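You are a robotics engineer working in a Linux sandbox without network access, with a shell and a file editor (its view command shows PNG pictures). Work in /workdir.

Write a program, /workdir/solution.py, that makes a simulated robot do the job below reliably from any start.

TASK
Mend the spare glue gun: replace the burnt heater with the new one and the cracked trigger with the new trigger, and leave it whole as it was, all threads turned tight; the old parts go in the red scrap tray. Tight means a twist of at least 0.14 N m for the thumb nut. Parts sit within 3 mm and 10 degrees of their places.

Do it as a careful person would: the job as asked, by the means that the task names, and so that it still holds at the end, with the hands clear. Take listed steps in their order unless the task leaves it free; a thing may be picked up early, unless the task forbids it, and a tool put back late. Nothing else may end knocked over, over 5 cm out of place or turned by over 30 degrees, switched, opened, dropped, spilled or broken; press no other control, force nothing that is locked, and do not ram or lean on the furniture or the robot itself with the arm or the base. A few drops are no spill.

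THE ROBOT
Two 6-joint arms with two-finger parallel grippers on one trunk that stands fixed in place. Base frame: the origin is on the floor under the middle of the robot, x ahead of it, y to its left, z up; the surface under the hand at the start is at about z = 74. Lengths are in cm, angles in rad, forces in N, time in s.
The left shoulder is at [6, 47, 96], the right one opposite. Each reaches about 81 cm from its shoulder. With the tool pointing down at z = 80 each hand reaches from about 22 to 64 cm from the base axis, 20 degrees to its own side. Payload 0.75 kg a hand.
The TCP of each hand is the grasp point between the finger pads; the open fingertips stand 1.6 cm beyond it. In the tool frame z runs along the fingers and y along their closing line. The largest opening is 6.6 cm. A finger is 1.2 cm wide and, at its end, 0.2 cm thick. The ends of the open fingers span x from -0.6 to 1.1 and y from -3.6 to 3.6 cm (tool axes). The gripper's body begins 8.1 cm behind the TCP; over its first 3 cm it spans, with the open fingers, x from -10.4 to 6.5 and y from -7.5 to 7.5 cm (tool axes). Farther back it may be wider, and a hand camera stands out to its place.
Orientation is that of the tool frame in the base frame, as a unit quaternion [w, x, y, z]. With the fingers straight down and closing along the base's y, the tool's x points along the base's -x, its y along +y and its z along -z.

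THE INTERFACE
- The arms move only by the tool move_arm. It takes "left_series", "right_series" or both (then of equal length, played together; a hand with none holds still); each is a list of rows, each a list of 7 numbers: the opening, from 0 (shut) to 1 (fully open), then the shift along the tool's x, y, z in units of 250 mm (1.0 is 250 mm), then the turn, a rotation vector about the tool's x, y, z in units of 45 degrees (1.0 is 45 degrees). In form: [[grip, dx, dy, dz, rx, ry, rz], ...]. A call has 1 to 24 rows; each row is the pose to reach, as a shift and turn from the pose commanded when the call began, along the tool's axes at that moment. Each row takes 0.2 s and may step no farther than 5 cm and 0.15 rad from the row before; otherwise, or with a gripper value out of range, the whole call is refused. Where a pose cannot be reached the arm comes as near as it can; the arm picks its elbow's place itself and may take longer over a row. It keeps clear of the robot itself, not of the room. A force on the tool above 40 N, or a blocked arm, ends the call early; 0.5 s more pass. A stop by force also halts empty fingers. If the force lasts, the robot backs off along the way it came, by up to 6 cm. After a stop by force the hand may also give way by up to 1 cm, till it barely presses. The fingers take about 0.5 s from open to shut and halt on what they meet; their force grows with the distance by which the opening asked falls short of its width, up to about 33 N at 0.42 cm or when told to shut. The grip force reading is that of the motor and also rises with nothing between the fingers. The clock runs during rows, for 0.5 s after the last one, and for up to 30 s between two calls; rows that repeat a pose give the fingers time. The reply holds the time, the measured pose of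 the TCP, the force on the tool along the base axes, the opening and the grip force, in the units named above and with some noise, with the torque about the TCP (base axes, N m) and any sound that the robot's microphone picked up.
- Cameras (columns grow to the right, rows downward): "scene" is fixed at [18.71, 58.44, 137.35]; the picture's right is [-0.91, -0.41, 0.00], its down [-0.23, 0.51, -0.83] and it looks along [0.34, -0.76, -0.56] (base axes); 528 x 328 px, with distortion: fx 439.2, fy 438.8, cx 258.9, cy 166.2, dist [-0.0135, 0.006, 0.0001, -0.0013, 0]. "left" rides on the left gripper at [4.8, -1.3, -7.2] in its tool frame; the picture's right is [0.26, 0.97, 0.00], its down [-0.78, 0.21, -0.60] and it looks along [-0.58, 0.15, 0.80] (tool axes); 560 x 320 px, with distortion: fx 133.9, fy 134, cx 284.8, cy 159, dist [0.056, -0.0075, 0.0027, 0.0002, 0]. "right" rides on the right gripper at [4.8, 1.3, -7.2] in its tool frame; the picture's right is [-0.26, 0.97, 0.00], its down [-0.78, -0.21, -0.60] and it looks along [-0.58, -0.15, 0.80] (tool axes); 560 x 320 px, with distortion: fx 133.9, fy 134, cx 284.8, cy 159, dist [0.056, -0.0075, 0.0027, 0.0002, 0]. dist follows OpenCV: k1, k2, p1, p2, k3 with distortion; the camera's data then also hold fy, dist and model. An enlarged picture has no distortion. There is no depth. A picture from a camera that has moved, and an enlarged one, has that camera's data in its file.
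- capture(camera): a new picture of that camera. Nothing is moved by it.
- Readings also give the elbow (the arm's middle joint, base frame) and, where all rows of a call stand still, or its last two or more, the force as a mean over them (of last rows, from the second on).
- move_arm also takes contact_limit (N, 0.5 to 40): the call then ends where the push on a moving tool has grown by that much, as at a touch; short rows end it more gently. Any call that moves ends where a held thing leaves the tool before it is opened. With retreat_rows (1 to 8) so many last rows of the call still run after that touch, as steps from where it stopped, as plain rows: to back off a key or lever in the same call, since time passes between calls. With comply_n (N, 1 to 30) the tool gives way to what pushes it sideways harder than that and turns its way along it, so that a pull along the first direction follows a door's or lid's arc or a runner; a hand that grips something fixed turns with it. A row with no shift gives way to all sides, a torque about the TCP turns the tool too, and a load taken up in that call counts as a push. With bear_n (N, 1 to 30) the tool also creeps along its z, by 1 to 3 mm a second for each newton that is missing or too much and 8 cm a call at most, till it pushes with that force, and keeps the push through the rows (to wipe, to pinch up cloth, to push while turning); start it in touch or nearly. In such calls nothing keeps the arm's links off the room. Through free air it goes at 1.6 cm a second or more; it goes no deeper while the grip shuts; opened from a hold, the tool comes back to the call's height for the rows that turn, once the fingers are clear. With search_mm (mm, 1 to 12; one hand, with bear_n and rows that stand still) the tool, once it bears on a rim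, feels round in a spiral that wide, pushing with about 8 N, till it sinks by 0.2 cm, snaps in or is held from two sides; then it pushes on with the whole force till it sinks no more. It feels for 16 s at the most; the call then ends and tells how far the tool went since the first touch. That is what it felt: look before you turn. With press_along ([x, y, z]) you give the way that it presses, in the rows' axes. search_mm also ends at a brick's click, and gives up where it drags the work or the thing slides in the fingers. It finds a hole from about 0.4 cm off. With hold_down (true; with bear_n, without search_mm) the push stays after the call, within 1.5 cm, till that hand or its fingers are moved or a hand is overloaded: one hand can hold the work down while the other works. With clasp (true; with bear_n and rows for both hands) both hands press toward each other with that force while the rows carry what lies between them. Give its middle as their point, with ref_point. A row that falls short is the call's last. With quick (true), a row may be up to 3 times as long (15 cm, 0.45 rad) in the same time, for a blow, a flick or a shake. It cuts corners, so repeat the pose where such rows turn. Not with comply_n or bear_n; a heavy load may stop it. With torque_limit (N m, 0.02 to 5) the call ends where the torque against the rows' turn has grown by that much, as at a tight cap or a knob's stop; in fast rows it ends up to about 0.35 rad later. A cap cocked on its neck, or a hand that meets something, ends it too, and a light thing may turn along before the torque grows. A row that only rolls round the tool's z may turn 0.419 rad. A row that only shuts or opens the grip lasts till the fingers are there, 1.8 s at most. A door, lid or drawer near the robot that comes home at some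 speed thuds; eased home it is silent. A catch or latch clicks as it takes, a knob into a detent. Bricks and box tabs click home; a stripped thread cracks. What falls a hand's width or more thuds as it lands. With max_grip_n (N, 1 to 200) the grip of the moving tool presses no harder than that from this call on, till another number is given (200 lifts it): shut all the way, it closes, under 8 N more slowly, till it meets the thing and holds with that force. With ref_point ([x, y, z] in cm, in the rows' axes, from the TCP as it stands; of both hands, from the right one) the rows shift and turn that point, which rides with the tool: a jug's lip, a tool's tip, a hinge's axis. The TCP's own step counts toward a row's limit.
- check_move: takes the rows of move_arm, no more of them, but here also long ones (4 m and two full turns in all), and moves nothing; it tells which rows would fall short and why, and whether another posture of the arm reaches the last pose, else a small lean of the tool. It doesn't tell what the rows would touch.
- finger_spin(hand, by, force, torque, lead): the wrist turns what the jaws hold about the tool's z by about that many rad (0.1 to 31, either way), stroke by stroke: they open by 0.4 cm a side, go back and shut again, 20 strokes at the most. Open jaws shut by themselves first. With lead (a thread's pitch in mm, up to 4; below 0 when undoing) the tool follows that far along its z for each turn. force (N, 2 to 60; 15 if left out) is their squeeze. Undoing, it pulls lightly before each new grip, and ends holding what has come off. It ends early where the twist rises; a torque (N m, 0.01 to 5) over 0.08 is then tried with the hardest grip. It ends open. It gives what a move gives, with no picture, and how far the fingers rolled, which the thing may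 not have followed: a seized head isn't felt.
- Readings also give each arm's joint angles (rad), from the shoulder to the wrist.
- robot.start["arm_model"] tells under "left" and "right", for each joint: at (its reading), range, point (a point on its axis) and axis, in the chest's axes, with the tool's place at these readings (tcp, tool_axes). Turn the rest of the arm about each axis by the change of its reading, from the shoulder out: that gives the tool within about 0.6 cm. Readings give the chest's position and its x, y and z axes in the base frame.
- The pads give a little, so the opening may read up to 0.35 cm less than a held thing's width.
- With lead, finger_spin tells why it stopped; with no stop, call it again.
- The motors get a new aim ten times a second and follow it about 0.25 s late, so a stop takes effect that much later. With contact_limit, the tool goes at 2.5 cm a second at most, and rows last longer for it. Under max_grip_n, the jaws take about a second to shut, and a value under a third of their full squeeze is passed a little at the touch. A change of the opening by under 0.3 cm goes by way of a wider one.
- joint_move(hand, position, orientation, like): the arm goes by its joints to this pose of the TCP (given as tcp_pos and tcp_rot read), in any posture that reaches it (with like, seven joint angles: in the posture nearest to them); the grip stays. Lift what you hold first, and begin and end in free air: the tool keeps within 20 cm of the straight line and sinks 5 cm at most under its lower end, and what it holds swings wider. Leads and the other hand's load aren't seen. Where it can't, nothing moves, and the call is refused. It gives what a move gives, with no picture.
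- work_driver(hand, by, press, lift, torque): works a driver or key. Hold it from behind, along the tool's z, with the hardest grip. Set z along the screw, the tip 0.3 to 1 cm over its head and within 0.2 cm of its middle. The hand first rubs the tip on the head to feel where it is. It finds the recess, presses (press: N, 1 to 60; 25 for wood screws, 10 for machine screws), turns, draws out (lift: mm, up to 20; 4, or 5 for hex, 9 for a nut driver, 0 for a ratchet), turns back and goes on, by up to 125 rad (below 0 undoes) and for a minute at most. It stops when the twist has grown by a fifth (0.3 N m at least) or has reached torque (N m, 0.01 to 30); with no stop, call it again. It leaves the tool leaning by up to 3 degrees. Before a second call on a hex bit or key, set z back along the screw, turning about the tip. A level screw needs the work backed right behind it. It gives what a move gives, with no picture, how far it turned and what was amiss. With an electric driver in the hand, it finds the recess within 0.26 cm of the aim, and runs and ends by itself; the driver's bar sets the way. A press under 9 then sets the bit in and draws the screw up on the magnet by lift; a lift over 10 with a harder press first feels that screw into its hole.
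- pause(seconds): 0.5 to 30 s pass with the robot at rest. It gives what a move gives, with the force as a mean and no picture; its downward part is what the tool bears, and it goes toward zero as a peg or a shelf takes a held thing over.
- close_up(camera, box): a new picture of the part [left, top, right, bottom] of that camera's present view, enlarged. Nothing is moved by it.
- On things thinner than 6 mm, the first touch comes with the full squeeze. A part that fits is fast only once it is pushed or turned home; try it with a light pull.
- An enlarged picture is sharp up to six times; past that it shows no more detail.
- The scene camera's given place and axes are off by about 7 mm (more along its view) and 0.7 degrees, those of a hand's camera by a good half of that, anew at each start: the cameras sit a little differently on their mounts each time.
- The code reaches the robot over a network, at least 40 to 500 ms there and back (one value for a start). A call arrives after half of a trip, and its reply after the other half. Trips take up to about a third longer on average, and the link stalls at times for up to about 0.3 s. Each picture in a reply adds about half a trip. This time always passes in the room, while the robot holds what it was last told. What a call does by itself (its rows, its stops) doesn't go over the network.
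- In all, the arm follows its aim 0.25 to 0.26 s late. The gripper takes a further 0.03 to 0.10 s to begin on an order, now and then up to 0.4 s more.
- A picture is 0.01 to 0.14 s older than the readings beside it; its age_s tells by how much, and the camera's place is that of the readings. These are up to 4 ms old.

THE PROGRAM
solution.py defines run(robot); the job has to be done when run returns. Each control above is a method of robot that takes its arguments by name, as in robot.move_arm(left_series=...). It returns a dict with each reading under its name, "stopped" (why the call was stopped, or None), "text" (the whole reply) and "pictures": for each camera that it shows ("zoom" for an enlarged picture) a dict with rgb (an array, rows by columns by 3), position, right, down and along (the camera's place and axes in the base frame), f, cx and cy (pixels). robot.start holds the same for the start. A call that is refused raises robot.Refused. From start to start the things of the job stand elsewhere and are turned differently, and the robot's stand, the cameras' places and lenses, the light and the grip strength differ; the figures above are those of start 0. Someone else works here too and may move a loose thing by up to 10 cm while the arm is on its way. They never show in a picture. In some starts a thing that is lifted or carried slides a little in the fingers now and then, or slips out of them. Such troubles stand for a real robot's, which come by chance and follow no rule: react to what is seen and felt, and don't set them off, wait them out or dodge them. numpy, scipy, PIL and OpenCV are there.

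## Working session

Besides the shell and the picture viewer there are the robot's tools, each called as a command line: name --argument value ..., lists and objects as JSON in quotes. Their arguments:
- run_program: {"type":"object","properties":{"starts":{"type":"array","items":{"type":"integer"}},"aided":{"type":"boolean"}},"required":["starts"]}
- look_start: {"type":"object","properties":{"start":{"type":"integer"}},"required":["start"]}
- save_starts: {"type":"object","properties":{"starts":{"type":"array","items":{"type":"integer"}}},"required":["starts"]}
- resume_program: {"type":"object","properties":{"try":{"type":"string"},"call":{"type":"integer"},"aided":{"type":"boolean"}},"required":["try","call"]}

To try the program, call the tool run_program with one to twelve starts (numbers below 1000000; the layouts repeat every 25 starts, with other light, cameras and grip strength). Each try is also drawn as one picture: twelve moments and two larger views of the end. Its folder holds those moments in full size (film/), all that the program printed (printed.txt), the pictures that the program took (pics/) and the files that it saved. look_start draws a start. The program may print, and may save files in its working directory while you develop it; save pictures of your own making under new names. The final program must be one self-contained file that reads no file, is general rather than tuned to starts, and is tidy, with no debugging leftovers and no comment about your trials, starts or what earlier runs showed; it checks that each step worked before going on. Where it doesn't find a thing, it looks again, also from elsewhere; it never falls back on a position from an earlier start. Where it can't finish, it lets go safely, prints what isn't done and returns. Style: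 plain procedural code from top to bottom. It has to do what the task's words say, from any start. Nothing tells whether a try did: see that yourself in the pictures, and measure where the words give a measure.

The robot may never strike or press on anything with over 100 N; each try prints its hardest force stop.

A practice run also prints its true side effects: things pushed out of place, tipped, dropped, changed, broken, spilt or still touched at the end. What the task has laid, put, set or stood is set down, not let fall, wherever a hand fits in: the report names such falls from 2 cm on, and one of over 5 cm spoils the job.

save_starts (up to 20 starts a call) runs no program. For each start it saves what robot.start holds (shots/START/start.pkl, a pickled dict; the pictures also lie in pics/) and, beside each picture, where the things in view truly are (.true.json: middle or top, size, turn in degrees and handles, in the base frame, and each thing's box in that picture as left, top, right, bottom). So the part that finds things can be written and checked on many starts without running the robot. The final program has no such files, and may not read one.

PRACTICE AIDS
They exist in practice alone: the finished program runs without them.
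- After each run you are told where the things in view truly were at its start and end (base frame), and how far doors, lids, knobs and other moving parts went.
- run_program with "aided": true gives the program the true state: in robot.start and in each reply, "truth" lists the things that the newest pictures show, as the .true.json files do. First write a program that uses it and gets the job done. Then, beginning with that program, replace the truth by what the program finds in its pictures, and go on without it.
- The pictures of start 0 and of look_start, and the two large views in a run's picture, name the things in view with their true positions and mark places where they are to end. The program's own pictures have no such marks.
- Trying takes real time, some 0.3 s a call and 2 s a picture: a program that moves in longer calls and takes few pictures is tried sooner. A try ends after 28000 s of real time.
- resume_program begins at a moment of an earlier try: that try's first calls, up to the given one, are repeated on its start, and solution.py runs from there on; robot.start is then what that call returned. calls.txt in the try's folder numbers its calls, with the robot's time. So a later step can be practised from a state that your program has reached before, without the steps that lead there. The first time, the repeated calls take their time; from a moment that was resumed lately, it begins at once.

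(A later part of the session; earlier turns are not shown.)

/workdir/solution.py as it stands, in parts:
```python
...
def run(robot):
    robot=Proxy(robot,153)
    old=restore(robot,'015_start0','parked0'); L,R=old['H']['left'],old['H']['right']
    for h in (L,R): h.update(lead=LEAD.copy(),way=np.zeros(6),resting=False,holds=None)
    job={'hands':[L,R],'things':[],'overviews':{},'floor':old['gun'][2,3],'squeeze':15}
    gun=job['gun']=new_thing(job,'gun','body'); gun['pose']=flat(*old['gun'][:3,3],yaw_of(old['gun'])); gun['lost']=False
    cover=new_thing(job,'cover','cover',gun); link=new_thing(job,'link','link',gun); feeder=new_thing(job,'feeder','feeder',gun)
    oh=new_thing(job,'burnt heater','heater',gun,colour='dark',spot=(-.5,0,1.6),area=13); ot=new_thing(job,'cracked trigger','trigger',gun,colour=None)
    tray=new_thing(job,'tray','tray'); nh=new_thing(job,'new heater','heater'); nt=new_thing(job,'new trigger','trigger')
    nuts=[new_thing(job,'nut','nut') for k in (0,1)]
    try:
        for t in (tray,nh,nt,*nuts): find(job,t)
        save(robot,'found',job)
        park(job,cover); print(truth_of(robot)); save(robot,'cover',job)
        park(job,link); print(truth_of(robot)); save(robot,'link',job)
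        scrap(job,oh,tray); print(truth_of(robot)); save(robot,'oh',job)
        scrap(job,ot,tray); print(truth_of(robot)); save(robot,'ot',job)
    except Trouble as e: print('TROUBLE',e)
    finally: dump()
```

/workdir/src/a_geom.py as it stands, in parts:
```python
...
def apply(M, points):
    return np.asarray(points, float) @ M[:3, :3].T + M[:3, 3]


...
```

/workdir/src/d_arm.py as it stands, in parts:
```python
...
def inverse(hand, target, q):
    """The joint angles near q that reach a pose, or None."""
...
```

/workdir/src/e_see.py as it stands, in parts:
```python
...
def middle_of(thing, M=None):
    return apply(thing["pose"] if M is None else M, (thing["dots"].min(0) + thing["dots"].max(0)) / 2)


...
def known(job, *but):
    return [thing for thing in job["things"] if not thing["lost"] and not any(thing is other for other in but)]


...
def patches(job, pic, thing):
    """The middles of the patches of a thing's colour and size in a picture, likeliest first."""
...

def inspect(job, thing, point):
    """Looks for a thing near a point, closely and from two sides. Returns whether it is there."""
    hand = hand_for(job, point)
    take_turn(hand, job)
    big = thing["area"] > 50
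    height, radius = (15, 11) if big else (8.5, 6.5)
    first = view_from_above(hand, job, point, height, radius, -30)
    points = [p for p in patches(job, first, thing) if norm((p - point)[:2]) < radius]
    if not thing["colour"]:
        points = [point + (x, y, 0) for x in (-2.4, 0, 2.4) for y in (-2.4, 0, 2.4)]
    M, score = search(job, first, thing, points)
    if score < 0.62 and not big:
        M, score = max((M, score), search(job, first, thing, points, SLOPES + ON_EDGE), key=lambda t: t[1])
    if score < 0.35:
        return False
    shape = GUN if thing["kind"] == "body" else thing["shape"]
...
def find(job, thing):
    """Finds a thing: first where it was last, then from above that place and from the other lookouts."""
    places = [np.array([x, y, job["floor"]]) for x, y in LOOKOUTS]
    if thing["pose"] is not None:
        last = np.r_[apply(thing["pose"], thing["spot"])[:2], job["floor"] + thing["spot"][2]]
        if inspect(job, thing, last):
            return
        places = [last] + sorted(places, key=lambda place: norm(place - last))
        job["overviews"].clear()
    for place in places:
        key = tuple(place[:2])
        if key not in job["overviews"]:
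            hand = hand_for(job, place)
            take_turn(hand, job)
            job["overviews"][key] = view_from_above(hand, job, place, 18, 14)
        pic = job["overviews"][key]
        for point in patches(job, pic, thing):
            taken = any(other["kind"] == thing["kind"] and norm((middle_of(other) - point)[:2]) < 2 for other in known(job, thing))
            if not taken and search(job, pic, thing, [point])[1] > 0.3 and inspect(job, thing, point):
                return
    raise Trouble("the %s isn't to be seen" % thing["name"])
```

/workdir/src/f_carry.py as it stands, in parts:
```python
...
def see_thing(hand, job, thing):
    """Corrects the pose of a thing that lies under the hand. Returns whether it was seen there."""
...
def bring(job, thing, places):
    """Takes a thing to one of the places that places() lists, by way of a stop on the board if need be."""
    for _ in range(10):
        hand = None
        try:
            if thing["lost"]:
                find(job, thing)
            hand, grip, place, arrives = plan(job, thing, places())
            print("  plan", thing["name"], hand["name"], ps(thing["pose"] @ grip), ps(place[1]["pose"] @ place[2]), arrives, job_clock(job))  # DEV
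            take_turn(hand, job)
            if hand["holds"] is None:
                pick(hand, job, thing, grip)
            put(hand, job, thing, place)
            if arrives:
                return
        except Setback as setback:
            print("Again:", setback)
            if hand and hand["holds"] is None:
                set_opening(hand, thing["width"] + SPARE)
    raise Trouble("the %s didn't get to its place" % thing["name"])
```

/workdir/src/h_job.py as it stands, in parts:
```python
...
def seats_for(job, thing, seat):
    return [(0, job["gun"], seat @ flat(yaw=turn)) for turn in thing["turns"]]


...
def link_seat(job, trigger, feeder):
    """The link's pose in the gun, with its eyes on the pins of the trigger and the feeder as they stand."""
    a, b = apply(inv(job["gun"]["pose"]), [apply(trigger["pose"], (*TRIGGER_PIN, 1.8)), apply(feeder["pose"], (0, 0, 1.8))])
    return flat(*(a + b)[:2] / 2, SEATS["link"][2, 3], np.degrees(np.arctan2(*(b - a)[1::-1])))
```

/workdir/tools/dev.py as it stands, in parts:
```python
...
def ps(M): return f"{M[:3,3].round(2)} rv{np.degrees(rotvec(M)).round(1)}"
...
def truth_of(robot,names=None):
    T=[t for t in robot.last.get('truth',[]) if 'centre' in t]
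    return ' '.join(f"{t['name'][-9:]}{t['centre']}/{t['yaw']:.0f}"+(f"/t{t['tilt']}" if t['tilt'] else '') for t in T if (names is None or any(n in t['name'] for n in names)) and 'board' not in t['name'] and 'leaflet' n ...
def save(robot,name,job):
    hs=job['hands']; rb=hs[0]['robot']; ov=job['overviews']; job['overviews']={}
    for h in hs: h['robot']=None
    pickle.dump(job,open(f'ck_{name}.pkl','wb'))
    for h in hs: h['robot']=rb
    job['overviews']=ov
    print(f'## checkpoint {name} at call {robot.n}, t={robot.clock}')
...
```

resume_program --try "015_start0" --call 153 --aided true

```text
start 0: the program ran to its end; ended at 487 s after 130 calls; force stops 0; side effects: none; picture: runs/019_start0/film.png
truly, at the start (base frame, cm): new heater middle [50.4, -33.0, 76.2], turned -21.0 degrees; new trigger middle [32.3, -2.1, 76.2], turned 169.0 degrees; glue gun cover middle [43.2, -0.7, 77.3], turned -90.0 degrees; thumb nut middle [49.4, -1.5, 78.7], turned -90.0 degrees; thumb nut middle [38.8, -6.2, 78.7], turned -90.0 degrees; burnt heater middle [48.2, 4.4, 76.5], turned -90.0 degrees; cracked trigger middle [43.2, -1.6, 76.4], turned -90.0 degrees; red scrap tray top [43.3, -18.9, 75.6], turned 75.0 degrees; beige project board middle [40.5, 0.0, 75.0], turned -90.0 degrees; glue gun body middle [43.2, -0.8, 77.1], turned -90.0 degrees; red scrap tray middle [43.3, -18.9, 76.4], turned -105.0 degrees; glue gun leaflet middle [70.0, 6.9, 87.3], turned -85.0 degrees
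truly, at the end (base frame, cm): new heater middle [50.4, -33.0, 76.2], turned -21.0 degrees; new trigger middle [32.3, -2.1, 76.2], turned 169.0 degrees; stick feeder middle [48.1, -5.1, 76.5], turned -89.0 degrees; glue gun cover middle [30.5, 12.1, 76.0], turned -60.0 degrees; thumb nut middle [28.4, -9.6, 75.8], turned 37.0 degrees; thumb nut middle [32.4, -9.9, 75.8], turned -45.0 degrees; burnt heater middle [43.7, -15.2, 76.6], turned 164.0 degrees; cracked trigger middle [40.4, -22.3, 76.6], turned -76.0 degrees; red scrap tray top [43.3, -18.9, 75.6], turned 74.0 degrees; red scrap tray middle [43.3, -18.9, 76.4], turned -106.0 degrees; glue gun body middle [43.2, -0.8, 77.1], turned -90.0 degrees; beige project board middle [40.5, 0.0, 75.0], turned -90.0 degrees; glue gun leaflet middle [70.0, 6.9, 87.3], turned -85.0 degrees
# checkpoint cover at call 210, t=408.4
  plan link right [47.02 -4.25 78.5 ] rv[168.1 -64.3  -0. ] [ 32.62 -14.25  74.95] rv[ 0.   0.  29.1] True 408.4
   see link [3.3  3.81 2.  ] rv[-0.2  0.1 49.5] 0.68
   gripped link 0.98 [0.07 0.13 0.34] [ 0.03 -0.04 -0.38]
   load [-0.11 -0.02 -0.02] rv[ 0.1  0.5 -0.4] 0.66 loose [-0.15 -0.   -0.09] rv[ 0.4  2.1 -0.2] 0.75
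   put link [0.18 0.09 0.38] [0.11 0.09 0.41]
   see link [ 13.1  -10.54   0.2 ] rv[  0.1  -0.1 120.5] 0.72
ew heater[50.4, -33.0, 76.2]/-21 w trigger[32.3, -2.1, 76.2]/169 gger link[32.5, -13.8, 75.6]/31 gun cover[30.5, 12.1, 76.0]/-60 thumb nut[28.4, -9.6, 75.8]/37 thumb nut[32.4, -9.9, 75.8]/-45 nt heater[48.2, 4.3, 76.5]/-90 d trigger[43.1, -1.7, 76.4]/-91/t3 crap tray[43.3, -18.9, 76.4]/-105  gun body[43.2, -0.8, 77.1]/-90
## checkpoint link at call 233, t=431.6
  plan burnt heater right [48.59  1.79 77.9 ] rv[-113.8 -111.9  -26.2] [ 42.68 -15.31  75.31] rv[  0.  -0. 164.] True 431.6
   see burnt heater [-3.96  4.94  0.52] rv[-2.8 -2.1  0.1] 0.83
   gripped burnt heater 1.96 [-0.01  0.01 -0.2 ] [-0.02 -0.06 -0.48]
   load [-0.03  0.03  0.01] rv[0.1 0.4 0.4] 0.67 loose [-0.13  0.02 -0.13] rv[0.1 2.9 0.1] 0.75
   put burnt heater [0.35 0.34 0.39] [0.22 0.24 0.36]
   see burnt heater [14.16 -0.45  0.37] rv[  -0.4   -0.1 -106.3] 0.74
ew heater[50.4, -33.0, 76.2]/-21 w trigger[32.3, -2.1, 76.2]/169 ck feeder[48.1, -5.1, 76.5]/-90 gun cover[30.5, 12.1, 76.0]/-60 thumb nut[28.4, -9.6, 75.8]/37 thumb nut[32.4, -9.9, 75.8]/-45 nt heater[43.8, -15.2, 76.6]/164 d trigger[43.1, -1.7, 76.4]/-91/t3 crap tray[43.3, -18.8, 76.4]/-106  gun body[43.2, -0.8, 77.1]/-90
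## checkpoint oh at call 258, t=465.6
  plan cracked trigger right [43.26 -1.35 77.48] rv[-179.4   14.5    0.2] [ 43.08 -22.01  75.22] rv[  0.1   0.4 -76.1] True 465.6
   see cracked trigger [0.46 2.27 0.46] rv[ 1.7 -0.5 -0.2] 0.59
   gripped cracked trigger 1.43 [-0.01  0.01  0.07] [ 0.05 -0.07 -0.1 ]
   load [-0.08 -0.1  -0.05] rv[-0.1 -0.   1.8] 0.7 loose [-0.09 -0.11 -0.1 ] rv[-0.2 -0.1  1.7] 0.71
   put cracked trigger [0.06 0.1  0.18] [0.09 0.08 0.26]
   see cracked trigger [20.42 -0.6   0.38] rv[-0.3  0.7 12.9] 0.69
ew heater[50.4, -33.0, 76.2]/-21 w trigger[32.3, -2.1, 76.2]/169 gun cover[30.5, 12.1, 76.0]/-60 thumb nut[28.4, -9.6, 75.8]/37 thumb nut[32.4, -9.9, 75.8]/-45 nt heater[43.7, -15.2, 76.6]/164 d trigger[40.4, -22.3, 76.6]/-76 crap tray[43.3, -18.9, 76.4]/-106  gun body[43.2, -0.8, 77.1]/-90
## checkpoint ot at call 283, t=486.7
```

```bash
cd /workdir; head -24 runs/019_start0/printed.txt | cut -c1-220; sed -n '58,82p' runs/019_start0/times.txt | cut -d' ' -f1-6 | paste -sd' '
```

```text
   inspect tray [ 43.5  -19.17  74.91] rv[ 1.1  0.1 74. ] 1 0.84
   inspect new heater [ 51.64 -33.79  74.74] rv[  0.7   0.1 -22. ] 1 0.83
   inspect new trigger [32.64 -4.7  74.95] rv[ -2.1   0.2 168.7] 1 0.77
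   inspect nut [ 49.4  -32.11  75.96] rv[ 88.4 -14.7 -16.1] 89 0.57
   inspect nut [28.72 -9.86 74.76] rv[-0.3 -1.2 34.4] 1 0.78
## checkpoint found at call 184, t=385.1
  plan cover right [43.21 -5.5  78.6 ] rv[-17.4 171.2   1.2] [30.85 11.66 74.91] rv[  0.    0.  -59.9] True 385.1
   see cover [0.  0.  1.3] rv[-0. -0. -0.] 0.87
   gripped cover 4.23 [-0.1  -0.07 -0.31] [-0.11 -0.09 -0.34]
   load [-0.19  0.07  0.01] rv[-0.2 -0.1 -0.2] 0.78 loose [-0.21  0.07  0.13] rv[-0.6  1.1 -0.3] 0.77
   put cover [-0.16 -0.15 -0.3 ] [-0.04  0.04  0.19]
   see cover [-12.83 -12.75   0.05] rv[-0.   0.1 30.1] 0.89
ew heater[50.4, -33.0, 76.2]/-21 w trigger[32.3, -2.1, 76.2]/169 ck feeder[48.1, -5.1, 76.5]/-90 gun cover[30.5, 12.1, 76.0]/-60 thumb nut[28.4, -9.6, 75.8]/37 thumb nut[32.4, -9.9, 75.8]/-45 nt heater[48.2, 4.3, 76.5]/-
## checkpoint cover at call 210, t=408.4
  plan link right [47.02 -4.25 78.5 ] rv[168.1 -64.3  -0. ] [ 32.62 -14.25  74.95] rv[ 0.   0.  29.1] True 408.4
   see link [3.3  3.81 2.  ] rv[-0.2  0.1 49.5] 0.68
   gripped link 0.98 [0.07 0.13 0.34] [ 0.03 -0.04 -0.38]
   load [-0.11 -0.02 -0.02] rv[ 0.1  0.5 -0.4] 0.66 loose [-0.15 -0.   -0.09] rv[ 0.4  2.1 -0.2] 0.75
   put link [0.18 0.09 0.38] [0.11 0.09 0.41]
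   see link [ 13.1  -10.54   0.2 ] rv[  0.1  -0.1 120.5] 0.72
ew heater[50.4, -33.0, 76.2]/-21 w trigger[32.3, -2.1, 76.2]/169 gger link[32.5, -13.8, 75.6]/31 gun cover[30.5, 12.1, 76.0]/-60 thumb nut[28.4, -9.6, 75.8]/37 thumb nut[32.4, -9.9, 75.8]/-45 nt heater[48.2, 4.3, 76.5]/-
## checkpoint link at call 233, t=431.6
  plan burnt heater right [48.59  1.79 77.9 ] rv[-113.8 -111.9  -26.2] [ 42.68 -15.31  75.31] rv[  0.  -0. 164.] True 431.6
   see burnt heater [-3.96  4.94  0.52] rv[-2.8 -2.1  0.1] 0.83
211 joint_move sim 1.5 real 1.8 212 move_arm sim 4.2 real 3.5 213 joint_move sim 0.8 real 1.0 214 close_up sim 0.0 real 1.2 215 joint_move sim 1.1 real 1.2 216 joint_move sim 0.7 real 0.9 217 joint_move sim 0.8 real 0.9 218 joint_move sim 0.8 real 1.0 219 joint_move sim 0.8 real 0.9 220 joint_move sim 0.7 real 0.9 221 move_arm sim 1.4 real 2.4 222 joint_move sim 0.8 real 2.0 223 joint_move sim 0.7 real 2.1 224 joint_move sim 0.8 real 2.0 225 joint_move sim 0.8 real 1.7 226 move_arm sim 2.8 real 4.2 227 close_up sim 0.0 real 1.1 228 joint_move sim 1.1 real 1.8 229 joint_move sim 0.8 real 1.9 230 move_arm sim 0.9 real 2.9 231 joint_move sim 1.0 real 2.5 232 joint_move sim 0.7 real 1.0 233 close_up sim 0.0 real 1.2 234 joint_move sim 4.0 real 3.9 235 move_arm sim 5.0 real 6.0
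```

```bash
cd /workdir && ls runs/019_start0; sed -n '215,218p' runs/019_start0/calls.txt | cut -c1-400
```

```text
calls.txt
ck_cover.pkl
ck_found.pkl
ck_link.pkl
ck_oh.pkl
ck_ot.pkl
film
film.png
pics
pics.pkl
printed.txt
solution.py
times.txt
215 416.0 s joint_move
216 416.7 s joint_move
217 417.5 s joint_move
218 418.3 s joint_move
```

```bash
cd /workdir && cat >> tools/dev.py <<'E'
LOG=[]
_note=note
def note(hand,reply):
    if 'aim' not in hand: return _note(hand,reply)
    before=hand['joints']-hand['offsets']; aim=hand['aim']
    try: return _note(hand,reply)
    finally:
        q=hand['joints']-hand['offsets']; qa=inverse(hand,hand['base']@aim,q); n=hand['name']
        LOG.append(dict(n=getattr(hand['robot'],'n',0),hand=n,before=before,q=q,aim=qa,way=np.array(hand['way']),lead=hand['lead'].copy(),holds=hand['holds'] and hand['holds']['name'],who=sys._getframe(1).f_code.co_name,
          force=reply[n+'_contact_force'],moment=reply[n+'_moment'],at=hand['at'],opening=hand['opening'],clock=reply['clock']))
_dump=dump
def dump(state=None):
    _dump(state); pickle.dump(LOG,open('log.pkl','wb'))
E
python3 - <<'E'
s=open('/workdir/src/e_see.py').read()
s=s.replace('''            taken = any(other["kind"] == thing["kind"] and norm((middle_of(other) - point)[:2]) < 2 for other in known(job, thing))
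            if not taken and search''','''            if not taken(job, thing, point) and search''')
s=s.replace('''    points = [p for p in patches(job, first, thing) if norm((p - point)[:2]) < radius]''','''    points = [p for p in patches(job, first, thing) if norm((p - point)[:2]) < radius and not taken(job, thing, p)]''')
s=s.replace('''def inspect(job''','''def taken(job, thing, point):
    """Whether a small thing that is known lies at a point."""
    return any(other["kind"] in ("nut", "heater") and norm((apply(other["pose"], other["dots"]) - point)[:, :2], axis=1).min() < 0.4
               for other in known(job, thing) if other["on"] is None)


def inspect(job''')
open('/workdir/src/e_see.py','w').write(s)
s=open('/workdir/solution.py').read()
s=s.replace('''    except Trouble''','''        bring(job,nh,lambda:seats_for(job,nh,SEATS['heater'])); print(truth_of(robot,['new h','body'])); save(robot,'nh',job)
        bring(job,nt,lambda:seats_for(job,nt,SEATS['trigger'])); print(truth_of(robot,['new t','body'])); save(robot,'nt',job)
        print(see_thing(R,job,feeder)); seat=link_seat(job,nt,feeder); print(ps(seat))
        bring(job,link,lambda:seats_for(job,link,seat)); print(truth_of(robot,['link','new t','feeder','body'])); save(robot,'link2',job)
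        bring(job,cover,lambda:seats_for(job,cover,SEATS['cover'])); print(truth_of(robot,['cover','body'])); save(robot,'cover2',job)
    except Trouble''').replace("print(truth_of(robot));","")
open('/workdir/solution.py','w').write(s)
E
sed -i 's/for _ in range(10):\n        hand = None/X/; s/    for _ in range(10):/    for _ in range(5):/' src/f_carry.py
```

```text
(no output)
```

resume_program --try "015_start0" --call 153 --aided true

```text
start 0: the program ran to its end; ended at 523 s after 157 calls; force stops 0; side effects: gun body was pushed out of place; gun cover is still touched; picture: runs/020_start0/film.png
truly, at the start (base frame, cm): new heater middle [50.4, -33.0, 76.2], turned -21.0 degrees; new trigger middle [32.3, -2.1, 76.2], turned 169.0 degrees; glue gun cover middle [43.2, -0.7, 77.3], turned -90.0 degrees; thumb nut middle [49.4, -1.5, 78.7], turned -90.0 degrees; thumb nut middle [38.8, -6.2, 78.7], turned -90.0 degrees; burnt heater middle [48.2, 4.4, 76.5], turned -90.0 degrees; cracked trigger middle [43.2, -1.6, 76.4], turned -90.0 degrees; red scrap tray top [43.3, -18.9, 75.6], turned 75.0 degrees; beige project board middle [40.5, 0.0, 75.0], turned -90.0 degrees; glue gun body middle [43.2, -0.8, 77.1], turned -90.0 degrees; red scrap tray middle [43.3, -18.9, 76.4], turned -105.0 degrees; glue gun leaflet middle [70.0, 6.9, 87.3], turned -85.0 degrees
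truly, at the end (base frame, cm): new heater middle [50.4, -33.0, 76.2], turned -21.0 degrees; new trigger middle [32.3, -2.1, 76.2], turned 169.0 degrees; glue gun cover middle [31.0, 12.9, 79.5], turned -61.0 degrees; thumb nut middle [28.4, -9.6, 75.8], turned 37.0 degrees; thumb nut middle [32.4, -9.9, 75.8], turned -45.0 degrees; cracked trigger middle [31.7, 14.1, 76.4], turned -53.0 degrees; red scrap tray top [43.3, -18.9, 75.6], turned 75.0 degrees; glue gun body middle [31.1, 15.1, 77.1], turned -61.0 degrees; beige project board middle [40.5, 0.0, 75.0], turned -90.0 degrees; red scrap tray middle [43.3, -18.9, 76.4], turned -105.0 degrees; glue gun leaflet middle [70.0, 6.9, 87.3], turned -85.0 degrees
0.02  0.01] rv[-0.5 -0.5  0.1] 0.34 loose [-0.19 -0.13  0.08] rv[-7.3  1.3 -0.4] 0.57
   put cover [0.19 0.22 1.18] [0.29 0.51 1.8 ]
   see cover [-12.81 -12.7    0.  ] rv[ 0.  0. 30.] 0.37
Again: the cover doesn't lie where it was put
   inspect cover [31.5  12.69 76.32] rv[ -0.1   0.4 -60.2] 0 0.91
  plan cover right [32.84  8.25 78.62] rv[-165.4  -62.4  -11.6] [31.08 11.78 74.98] rv[ -0.    0.  -60.9] True 416.7
   see cover [-13.69 -12.24   1.32] rv[ 0.2  0.1 30.7] 0.87
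   gripped cover 4.25 [-0.07  0.03 -0.01] [-0.09 -0.16 -0.52]
   load [-0.18 -0.1   0.03] rv[ 0.3  0.1 -0.2] 0.82 loose [-0.17 -0.1   0.04] rv[ 0.2  0.1 -0.2] 0.81
   put cover [0.1  0.74 2.03] [0.14 0.72 1.35]
   see cover [-12.81 -12.7    0.  ] rv[ 0.  0. 30.] 0.21
Again: the cover doesn't lie where it was put
   inspect cover [30.66 12.33 77.76] rv[ -2.6   6.4 -60.5] 7 0.81
  plan cover right [32.22  7.85 79.82] rv[-163.2  -60.4   -2.6] [31.08 11.78 74.98] rv[ -0.    0.  -60.9] True 444.5
   see cover [-13.34 -13.04   2.68] rv[-5.1  3.2 30.9] 0.86
   gripped cover 4.26 [-0.01 -0.16 -0.31] [ 0.05 -0.17 -0.35]
   load [-0.21 -0.03 -0.01] rv[0.  0.1 0.2] 0.81 loose [-0.21 -0.03 -0.02] rv[0.1 0.1 0.2] 0.81
   put cover [0.08 0.66 1.7 ] [0.22 0.39 0.71]
   see cover [-12.81 -12.7    0.  ] rv[ 0.  0. 30.] 0.19
Again: the cover doesn't lie where it was put
   inspect cover [31.12 12.47 77.57] rv[ -1.4   6.8 -59.8] 7 0.88
  plan cover right [32.72  7.97 79.54] rv[-161.9  -61.    -3.6] [31.08 11.78 74.98] rv[ -0.    0.  -60.9] True 472.5
   see cover [-13.48 -12.61   2.61] rv[-4.8  3.3 31.1] 0.86
   gripped cover 4.24 [-0.02 -0.05 -0.17] [ 0.16 -0.01 -0.01]
   load [-0.2  -0.02 -0.03] rv[-0.3  0.1 -0. ] 0.8 loose [-0.21 -0.03 -0.03] rv[-0.4  0.2 -0.1] 0.8
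   put cover [0.26 0.65 1.83] [0.29 0.77 1.93]
   see cover [-12.81 -12.7    0.  ] rv[ 0.  0. 30.] 0.23
Again: the cover doesn't lie where it was put
   inspect cover [31.29 12.53 77.56] rv[ -1.5   6.7 -60.3] 7 0.91
  plan cover right [32.84  8.02 79.54] rv[-162.3  -60.2   -3.5] [31.08 11.78 74.98] rv[ -0.    0.  -60.9] True 500.4
   see cover [-13.54 -12.41   2.58] rv[-4.7  3.2 30.5] 0.88
   gripped cover 4.24 [-0.06 -0.15 -0.5 ] [-0.03 -0.26 -0.66]
   load [-0.17 -0.13  0.13] rv[ 0.7 -0.7  0.6] 0.7 loose [-0.17 -0.15  0.25] rv[-0.1  0.2  0.6] 0.82
   put cover [-0.04  0.38  0.95] [0.16 0.32 0.74]
   see cover [-12.81 -12.7    0.  ] rv[ 0.  0. 30.] 0.17
Again: the cover doesn't lie where it was put
TROUBLE the cover didn't get to its place
```

```bash
cd /workdir && ls -la src tools runs | head -80 && wc -l src/*.py && cat solution.py && cat tools/dev.py
```

```text
runs:
total 160
drwxr-xr-x 40 agent agent 4096 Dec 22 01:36 .
drwxr-xr-x  9 agent agent 4096 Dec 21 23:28 ..
drwxr-xr-x  4 agent agent 4096 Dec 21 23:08 003_start0
drwxr-xr-x  4 agent agent 4096 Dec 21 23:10 004_start0
drwxr-xr-x  4 agent agent 4096 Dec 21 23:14 005_start0
drwxr-xr-x  4 agent agent 4096 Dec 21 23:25 006_start0
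drwxr-xr-x  4 agent agent 4096 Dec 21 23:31 007_start0
drwxr-xr-x  4 agent agent 4096 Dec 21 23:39 008_start0
drwxr-xr-x  4 agent agent 4096 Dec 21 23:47 009_start0
drwxr-xr-x  4 agent agent 4096 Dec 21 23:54 010_start0
drwxr-xr-x  4 agent agent 4096 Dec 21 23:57 011_start0
drwxr-xr-x  4 agent agent 4096 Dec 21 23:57 011_start1
drwxr-xr-x  4 agent agent 4096 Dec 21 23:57 011_start5
drwxr-xr-x  4 agent agent 4096 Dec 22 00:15 012_start0
drwxr-xr-x  4 agent agent 4096 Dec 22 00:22 013_start1
drwxr-xr-x  4 agent agent 4096 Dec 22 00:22 013_start11
drwxr-xr-x  4 agent agent 4096 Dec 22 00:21 013_start2
drwxr-xr-x  4 agent agent 4096 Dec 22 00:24 013_start3
drwxr-xr-x  4 agent agent 4096 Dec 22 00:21 013_start5
drwxr-xr-x  4 agent agent 4096 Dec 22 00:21 013_start7
drwxr-xr-x  4 agent agent 4096 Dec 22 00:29 014_start1
drwxr-xr-x  4 agent agent 4096 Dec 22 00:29 014_start3
drwxr-xr-x  4 agent agent 4096 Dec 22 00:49 015_start0
drwxr-xr-x  4 agent agent 4096 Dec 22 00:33 015_start1
drwxr-xr-x  4 agent agent 4096 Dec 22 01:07 016_start0
drwxr-xr-x  4 agent agent 4096 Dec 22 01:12 017_start0
drwxr-xr-x  4 agent agent 4096 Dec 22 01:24 018_start1
drwxr-xr-x  4 agent agent 4096 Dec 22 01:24 018_start11
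drwxr-xr-x  4 agent agent 4096 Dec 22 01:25 018_start12
drwxr-xr-x  4 agent agent 4096 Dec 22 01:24 018_start13
drwxr-xr-x  4 agent agent 4096 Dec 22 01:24 018_start14
drwxr-xr-x  4 agent agent 4096 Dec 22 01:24 018_start20
drwxr-xr-x  4 agent agent 4096 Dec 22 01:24 018_start21
drwxr-xr-x  4 agent agent 4096 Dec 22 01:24 018_start23
drwxr-xr-x  4 agent agent 4096 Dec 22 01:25 018_start4
drwxr-xr-x  4 agent agent 4096 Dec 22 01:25 018_start5
drwxr-xr-x  4 agent agent 4096 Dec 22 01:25 018_start8
drwxr-xr-x  4 agent agent 4096 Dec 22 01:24 018_start9
drwxr-xr-x  4 agent agent 4096 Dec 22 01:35 019_start0
drwxr-xr-x  4 agent agent 4096 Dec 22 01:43 020_start0

src:
total 84
drwxr-xr-x 2 agent agent  4096 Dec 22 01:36 .
drwxr-xr-x 9 agent agent  4096 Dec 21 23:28 ..
-rw-r--r-- 1 agent agent  5578 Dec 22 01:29 a_geom.py
-rw-r--r-- 1 agent agent  9393 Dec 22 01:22 b_fit.py
-rw-r--r-- 1 agent agent  4734 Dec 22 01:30 c_shapes.py
-rw-r--r-- 1 agent agent 16125 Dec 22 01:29 d_arm.py
-rw-r--r-- 1 agent agent 12148 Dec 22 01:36 e_see.py
-rw-r--r-- 1 agent agent 14198 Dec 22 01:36 f_carry.py
-rw-r--r-- 1 agent agent  1111 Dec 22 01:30 h_job.py

tools:
total 72
drwxr-xr-x 3 agent agent 4096 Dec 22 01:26 .
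drwxr-xr-x 9 agent agent 4096 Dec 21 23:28 ..
drwxr-xr-x 2 agent agent 4096 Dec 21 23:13 __pycache__
-rw-r--r-- 1 agent agent 5834 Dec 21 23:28 ba.py
-rw-r--r-- 1 agent agent 1671 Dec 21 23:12 common.py
-rw-r--r-- 1 agent agent 4255 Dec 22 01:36 dev.py
-rw-r--r-- 1 agent agent 1469 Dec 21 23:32 dev0.py
-rw-r--r-- 1 agent agent  707 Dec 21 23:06 lay.py
-rw-r--r-- 1 agent agent  847 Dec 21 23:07 lay2.py
-rw-r--r-- 1 agent agent 3176 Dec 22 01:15 m_body.py
-rw-r--r-- 1 agent agent 2886 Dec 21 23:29 m_cover.py
-rw-r--r-- 1 agent agent 2959 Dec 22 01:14 m_parts.py
-rw-r--r-- 1 agent agent  520 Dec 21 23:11 mont.py
-rw-r--r-- 1 agent agent 5314 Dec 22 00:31 old_job.py
-rw-r--r-- 1 agent agent 1077 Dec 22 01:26 t_search.py
  174 src/a_geom.py
  191 src/b_fit.py
   59 src/c_shapes.py
  356 src/d_arm.py
  257 src/e_see.py
  281 src/f_carry.py
   25 src/h_job.py
 1343 total
exec(open('/workdir/tools/dev.py').read())
def run(robot):
    robot=Proxy(robot,153)
    old=restore(robot,'015_start0','parked0'); L,R=old['H']['left'],old['H']['right']
    for h in (L,R): h.update(lead=LEAD.copy(),way=np.zeros(6),resting=False,holds=None)
    job={'hands':[L,R],'things':[],'overviews':{},'floor':old['gun'][2,3],'squeeze':15}
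    gun=job['gun']=new_thing(job,'gun','body'); gun['pose']=flat(*old['gun'][:3,3],yaw_of(old['gun'])); gun['lost']=False
    cover=new_thing(job,'cover','cover',gun); link=new_thing(job,'link','link',gun); feeder=new_thing(job,'feeder','feeder',gun)
    oh=new_thing(job,'burnt heater','heater',gun,colour='dark',spot=(-.5,0,1.6),area=13); ot=new_thing(job,'cracked trigger','trigger',gun,colour=None)
    tray=new_thing(job,'tray','tray'); nh=new_thing(job,'new heater','heater'); nt=new_thing(job,'new trigger','trigger')
    nuts=[new_thing(job,'nut','nut') for k in (0,1)]
    try:
        for t in (tray,nh,nt,*nuts): find(job,t)
        save(robot,'found',job)
        park(job,cover);  save(robot,'cover',job)
        park(job,link);  save(robot,'link',job)
        scrap(job,oh,tray);  save(robot,'oh',job)
        scrap(job,ot,tray);  save(robot,'ot',job)
        bring(job,nh,lambda:seats_for(job,nh,SEATS['heater'])); print(truth_of(robot,['new h','body'])); save(robot,'nh',job)
        bring(job,nt,lambda:seats_for(job,nt,SEATS['trigger'])); print(truth_of(robot,['new t','body'])); save(robot,'nt',job)
        print(see_thing(R,job,feeder)); seat=link_seat(job,nt,feeder); print(ps(seat))
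        bring(job,link,lambda:seats_for(job,link,seat)); print(truth_of(robot,['link','new t','feeder','body'])); save(robot,'link2',job)
        bring(job,cover,lambda:seats_for(job,cover,SEATS['cover'])); print(truth_of(robot,['cover','body'])); save(robot,'cover2',job)
    except Trouble as e: print('TROUBLE',e)
    finally: dump()
"""development harness: loads the sources, counts calls, logs pictures"""
import sys,pickle,glob,json,time,os
sys.path.insert(0,'/workdir/tools')
exec(open('/workdir/tools/ba.py').read())
for _f in sorted(glob.glob('/workdir/src/[c-y]_*.py')): exec(compile(open(_f).read(),_f,'exec'))
PICS=[]
_placed=placed
def placed(hand,pic):
    pic=_placed(hand,pic); pic['hand']=hand['name']; pic['opening']=hand['opening']; PICS.append(pic); return pic
def dump(state=None):
    pickle.dump([{k:v for k,v in p.items() if k not in('tones','hues') and not isinstance(k,tuple)} for p in PICS],open('pics.pkl','wb'))
    if state is not None: pickle.dump(strip(state),open('state.pkl','wb'))
def strip(s):
    if isinstance(s,dict): return {k:strip(v) for k,v in s.items() if k not in('robot','tones')}
    if isinstance(s,(list,tuple)): return type(s)(strip(v) for v in s)
    return s
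def brief(r):
    return ' | '.join(l for l in r['text'].split('\n') if not l.startswith(('left_','right_','chest')) and 'joints allow' not in l)
def ps(M): return f"{M[:3,3].round(2)} rv{np.degrees(rotvec(M)).round(1)}"
def lastrun(k=-1): return sorted(glob.glob('/workdir/runs/*'),key=lambda d:int(os.path.basename(d).split('_')[0]))[k]
def show(pic,items,scale=1,**kw):
    V=inv(pic['pose']); return draw(pic,[(s,V@M) for s,M in items],scale,[pic['fingers']],**kw)
class Proxy:
    def __init__(s,robot,base=0,loud=False): s._r=robot; s.n=base; s.start=robot.start; s.Refused=robot.Refused; s.loud=loud; s.clock=0; s.last=None
    def __getattr__(s,k):
        f=getattr(s._r,k)
        def g(**kw):
            s.n+=1
            t=time.time(); c=s.clock; r=f(**kw); s.clock=r.get('clock',s.clock); s.last=r
            open('times.txt','a').write(f'{s.n} {k} sim {s.clock-c:.1f} real {time.time()-t:.1f} at {time.time()%10000:.0f} open {r.get("right_opening")}\n')
            if 'clock' in r:
                b=brief(r)
                if '|' in b or r['stopped']: print(f'   [{s.n}]',k,b,'STOP:' if r['stopped'] else '',r['stopped'] or '')
            return r
        return g
def ckpt(robot,name,state):
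    pickle.dump(strip(state),open(f'ck_{name}.pkl','wb')); print(f'## checkpoint {name} at call {robot.n}, t={robot.clock}')
def restore(robot,run,name):
    st=pickle.load(open(glob.glob(f'/workdir/runs/{run}*/ck_{name}.pkl')[0],'rb'))
    for h in st['H'].values(): h['robot']=robot
    return st
def job_clock(job): return getattr(job['hands'][0]['robot'],'clock',0)
def dv(job,thing): return ps(inv(job['gun']['pose'])@thing['pose'])
def truth_of(robot,names=None):
    T=[t for t in robot.last.get('truth',[]) if 'centre' in t]
    return ' '.join(f"{t['name'][-9:]}{t['centre']}/{t['yaw']:.0f}"+(f"/t{t['tilt']}" if t['tilt'] else '') for t in T if (names is None or any(n in t['name'] for n in names)) and 'board' not in t['name'] and 'leaflet' not in t['name'])
def save(robot,name,job):
    hs=job['hands']; rb=hs[0]['robot']; ov=job['overviews']; job['overviews']={}
    for h in hs: h['robot']=None
    pickle.dump(job,open(f'ck_{name}.pkl','wb'))
    for h in hs: h['robot']=rb
    job['overviews']=ov
    print(f'## checkpoint {name} at call {robot.n}, t={robot.clock}')
def load(robot,run,name):
    job=pickle.load(open(glob.glob(f'/workdir/runs/{run}*/ck_{name}.pkl')[0],'rb'))
    for h in job['hands']: h['robot']=robot
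    for t in job['things']: t.update(KINDS[t['kind']],**({'colour':t['colour']} if 'colour' in t else {}))
    return job
def named(job,name): return [t for t in job['things'] if t['name']==name][0]
LOG=[]
_note=note
def note(hand,reply):
    if 'aim' not in hand: return _note(hand,reply)
    before=hand['joints']-hand['offsets']; aim=hand['aim']
    try: return _note(hand,reply)
    finally:
        q=hand['joints']-hand['offsets']; qa=inverse(hand,hand['base']@aim,q); n=hand['name']
        LOG.append(dict(n=getattr(hand['robot'],'n',0),hand=n,before=before,q=q,aim=qa,way=np.array(hand['way']),lead=hand['lead'].copy(),holds=hand['holds'] and hand['holds']['name'],who=sys._getframe(1).f_code.co_name,
          force=reply[n+'_contact_force'],moment=reply[n+'_moment'],at=hand['at'],opening=hand['opening'],clock=reply['clock']))
_dump=dump
def dump(state=None):
    _dump(state); pickle.dump(LOG,open('log.pkl','wb'))
```

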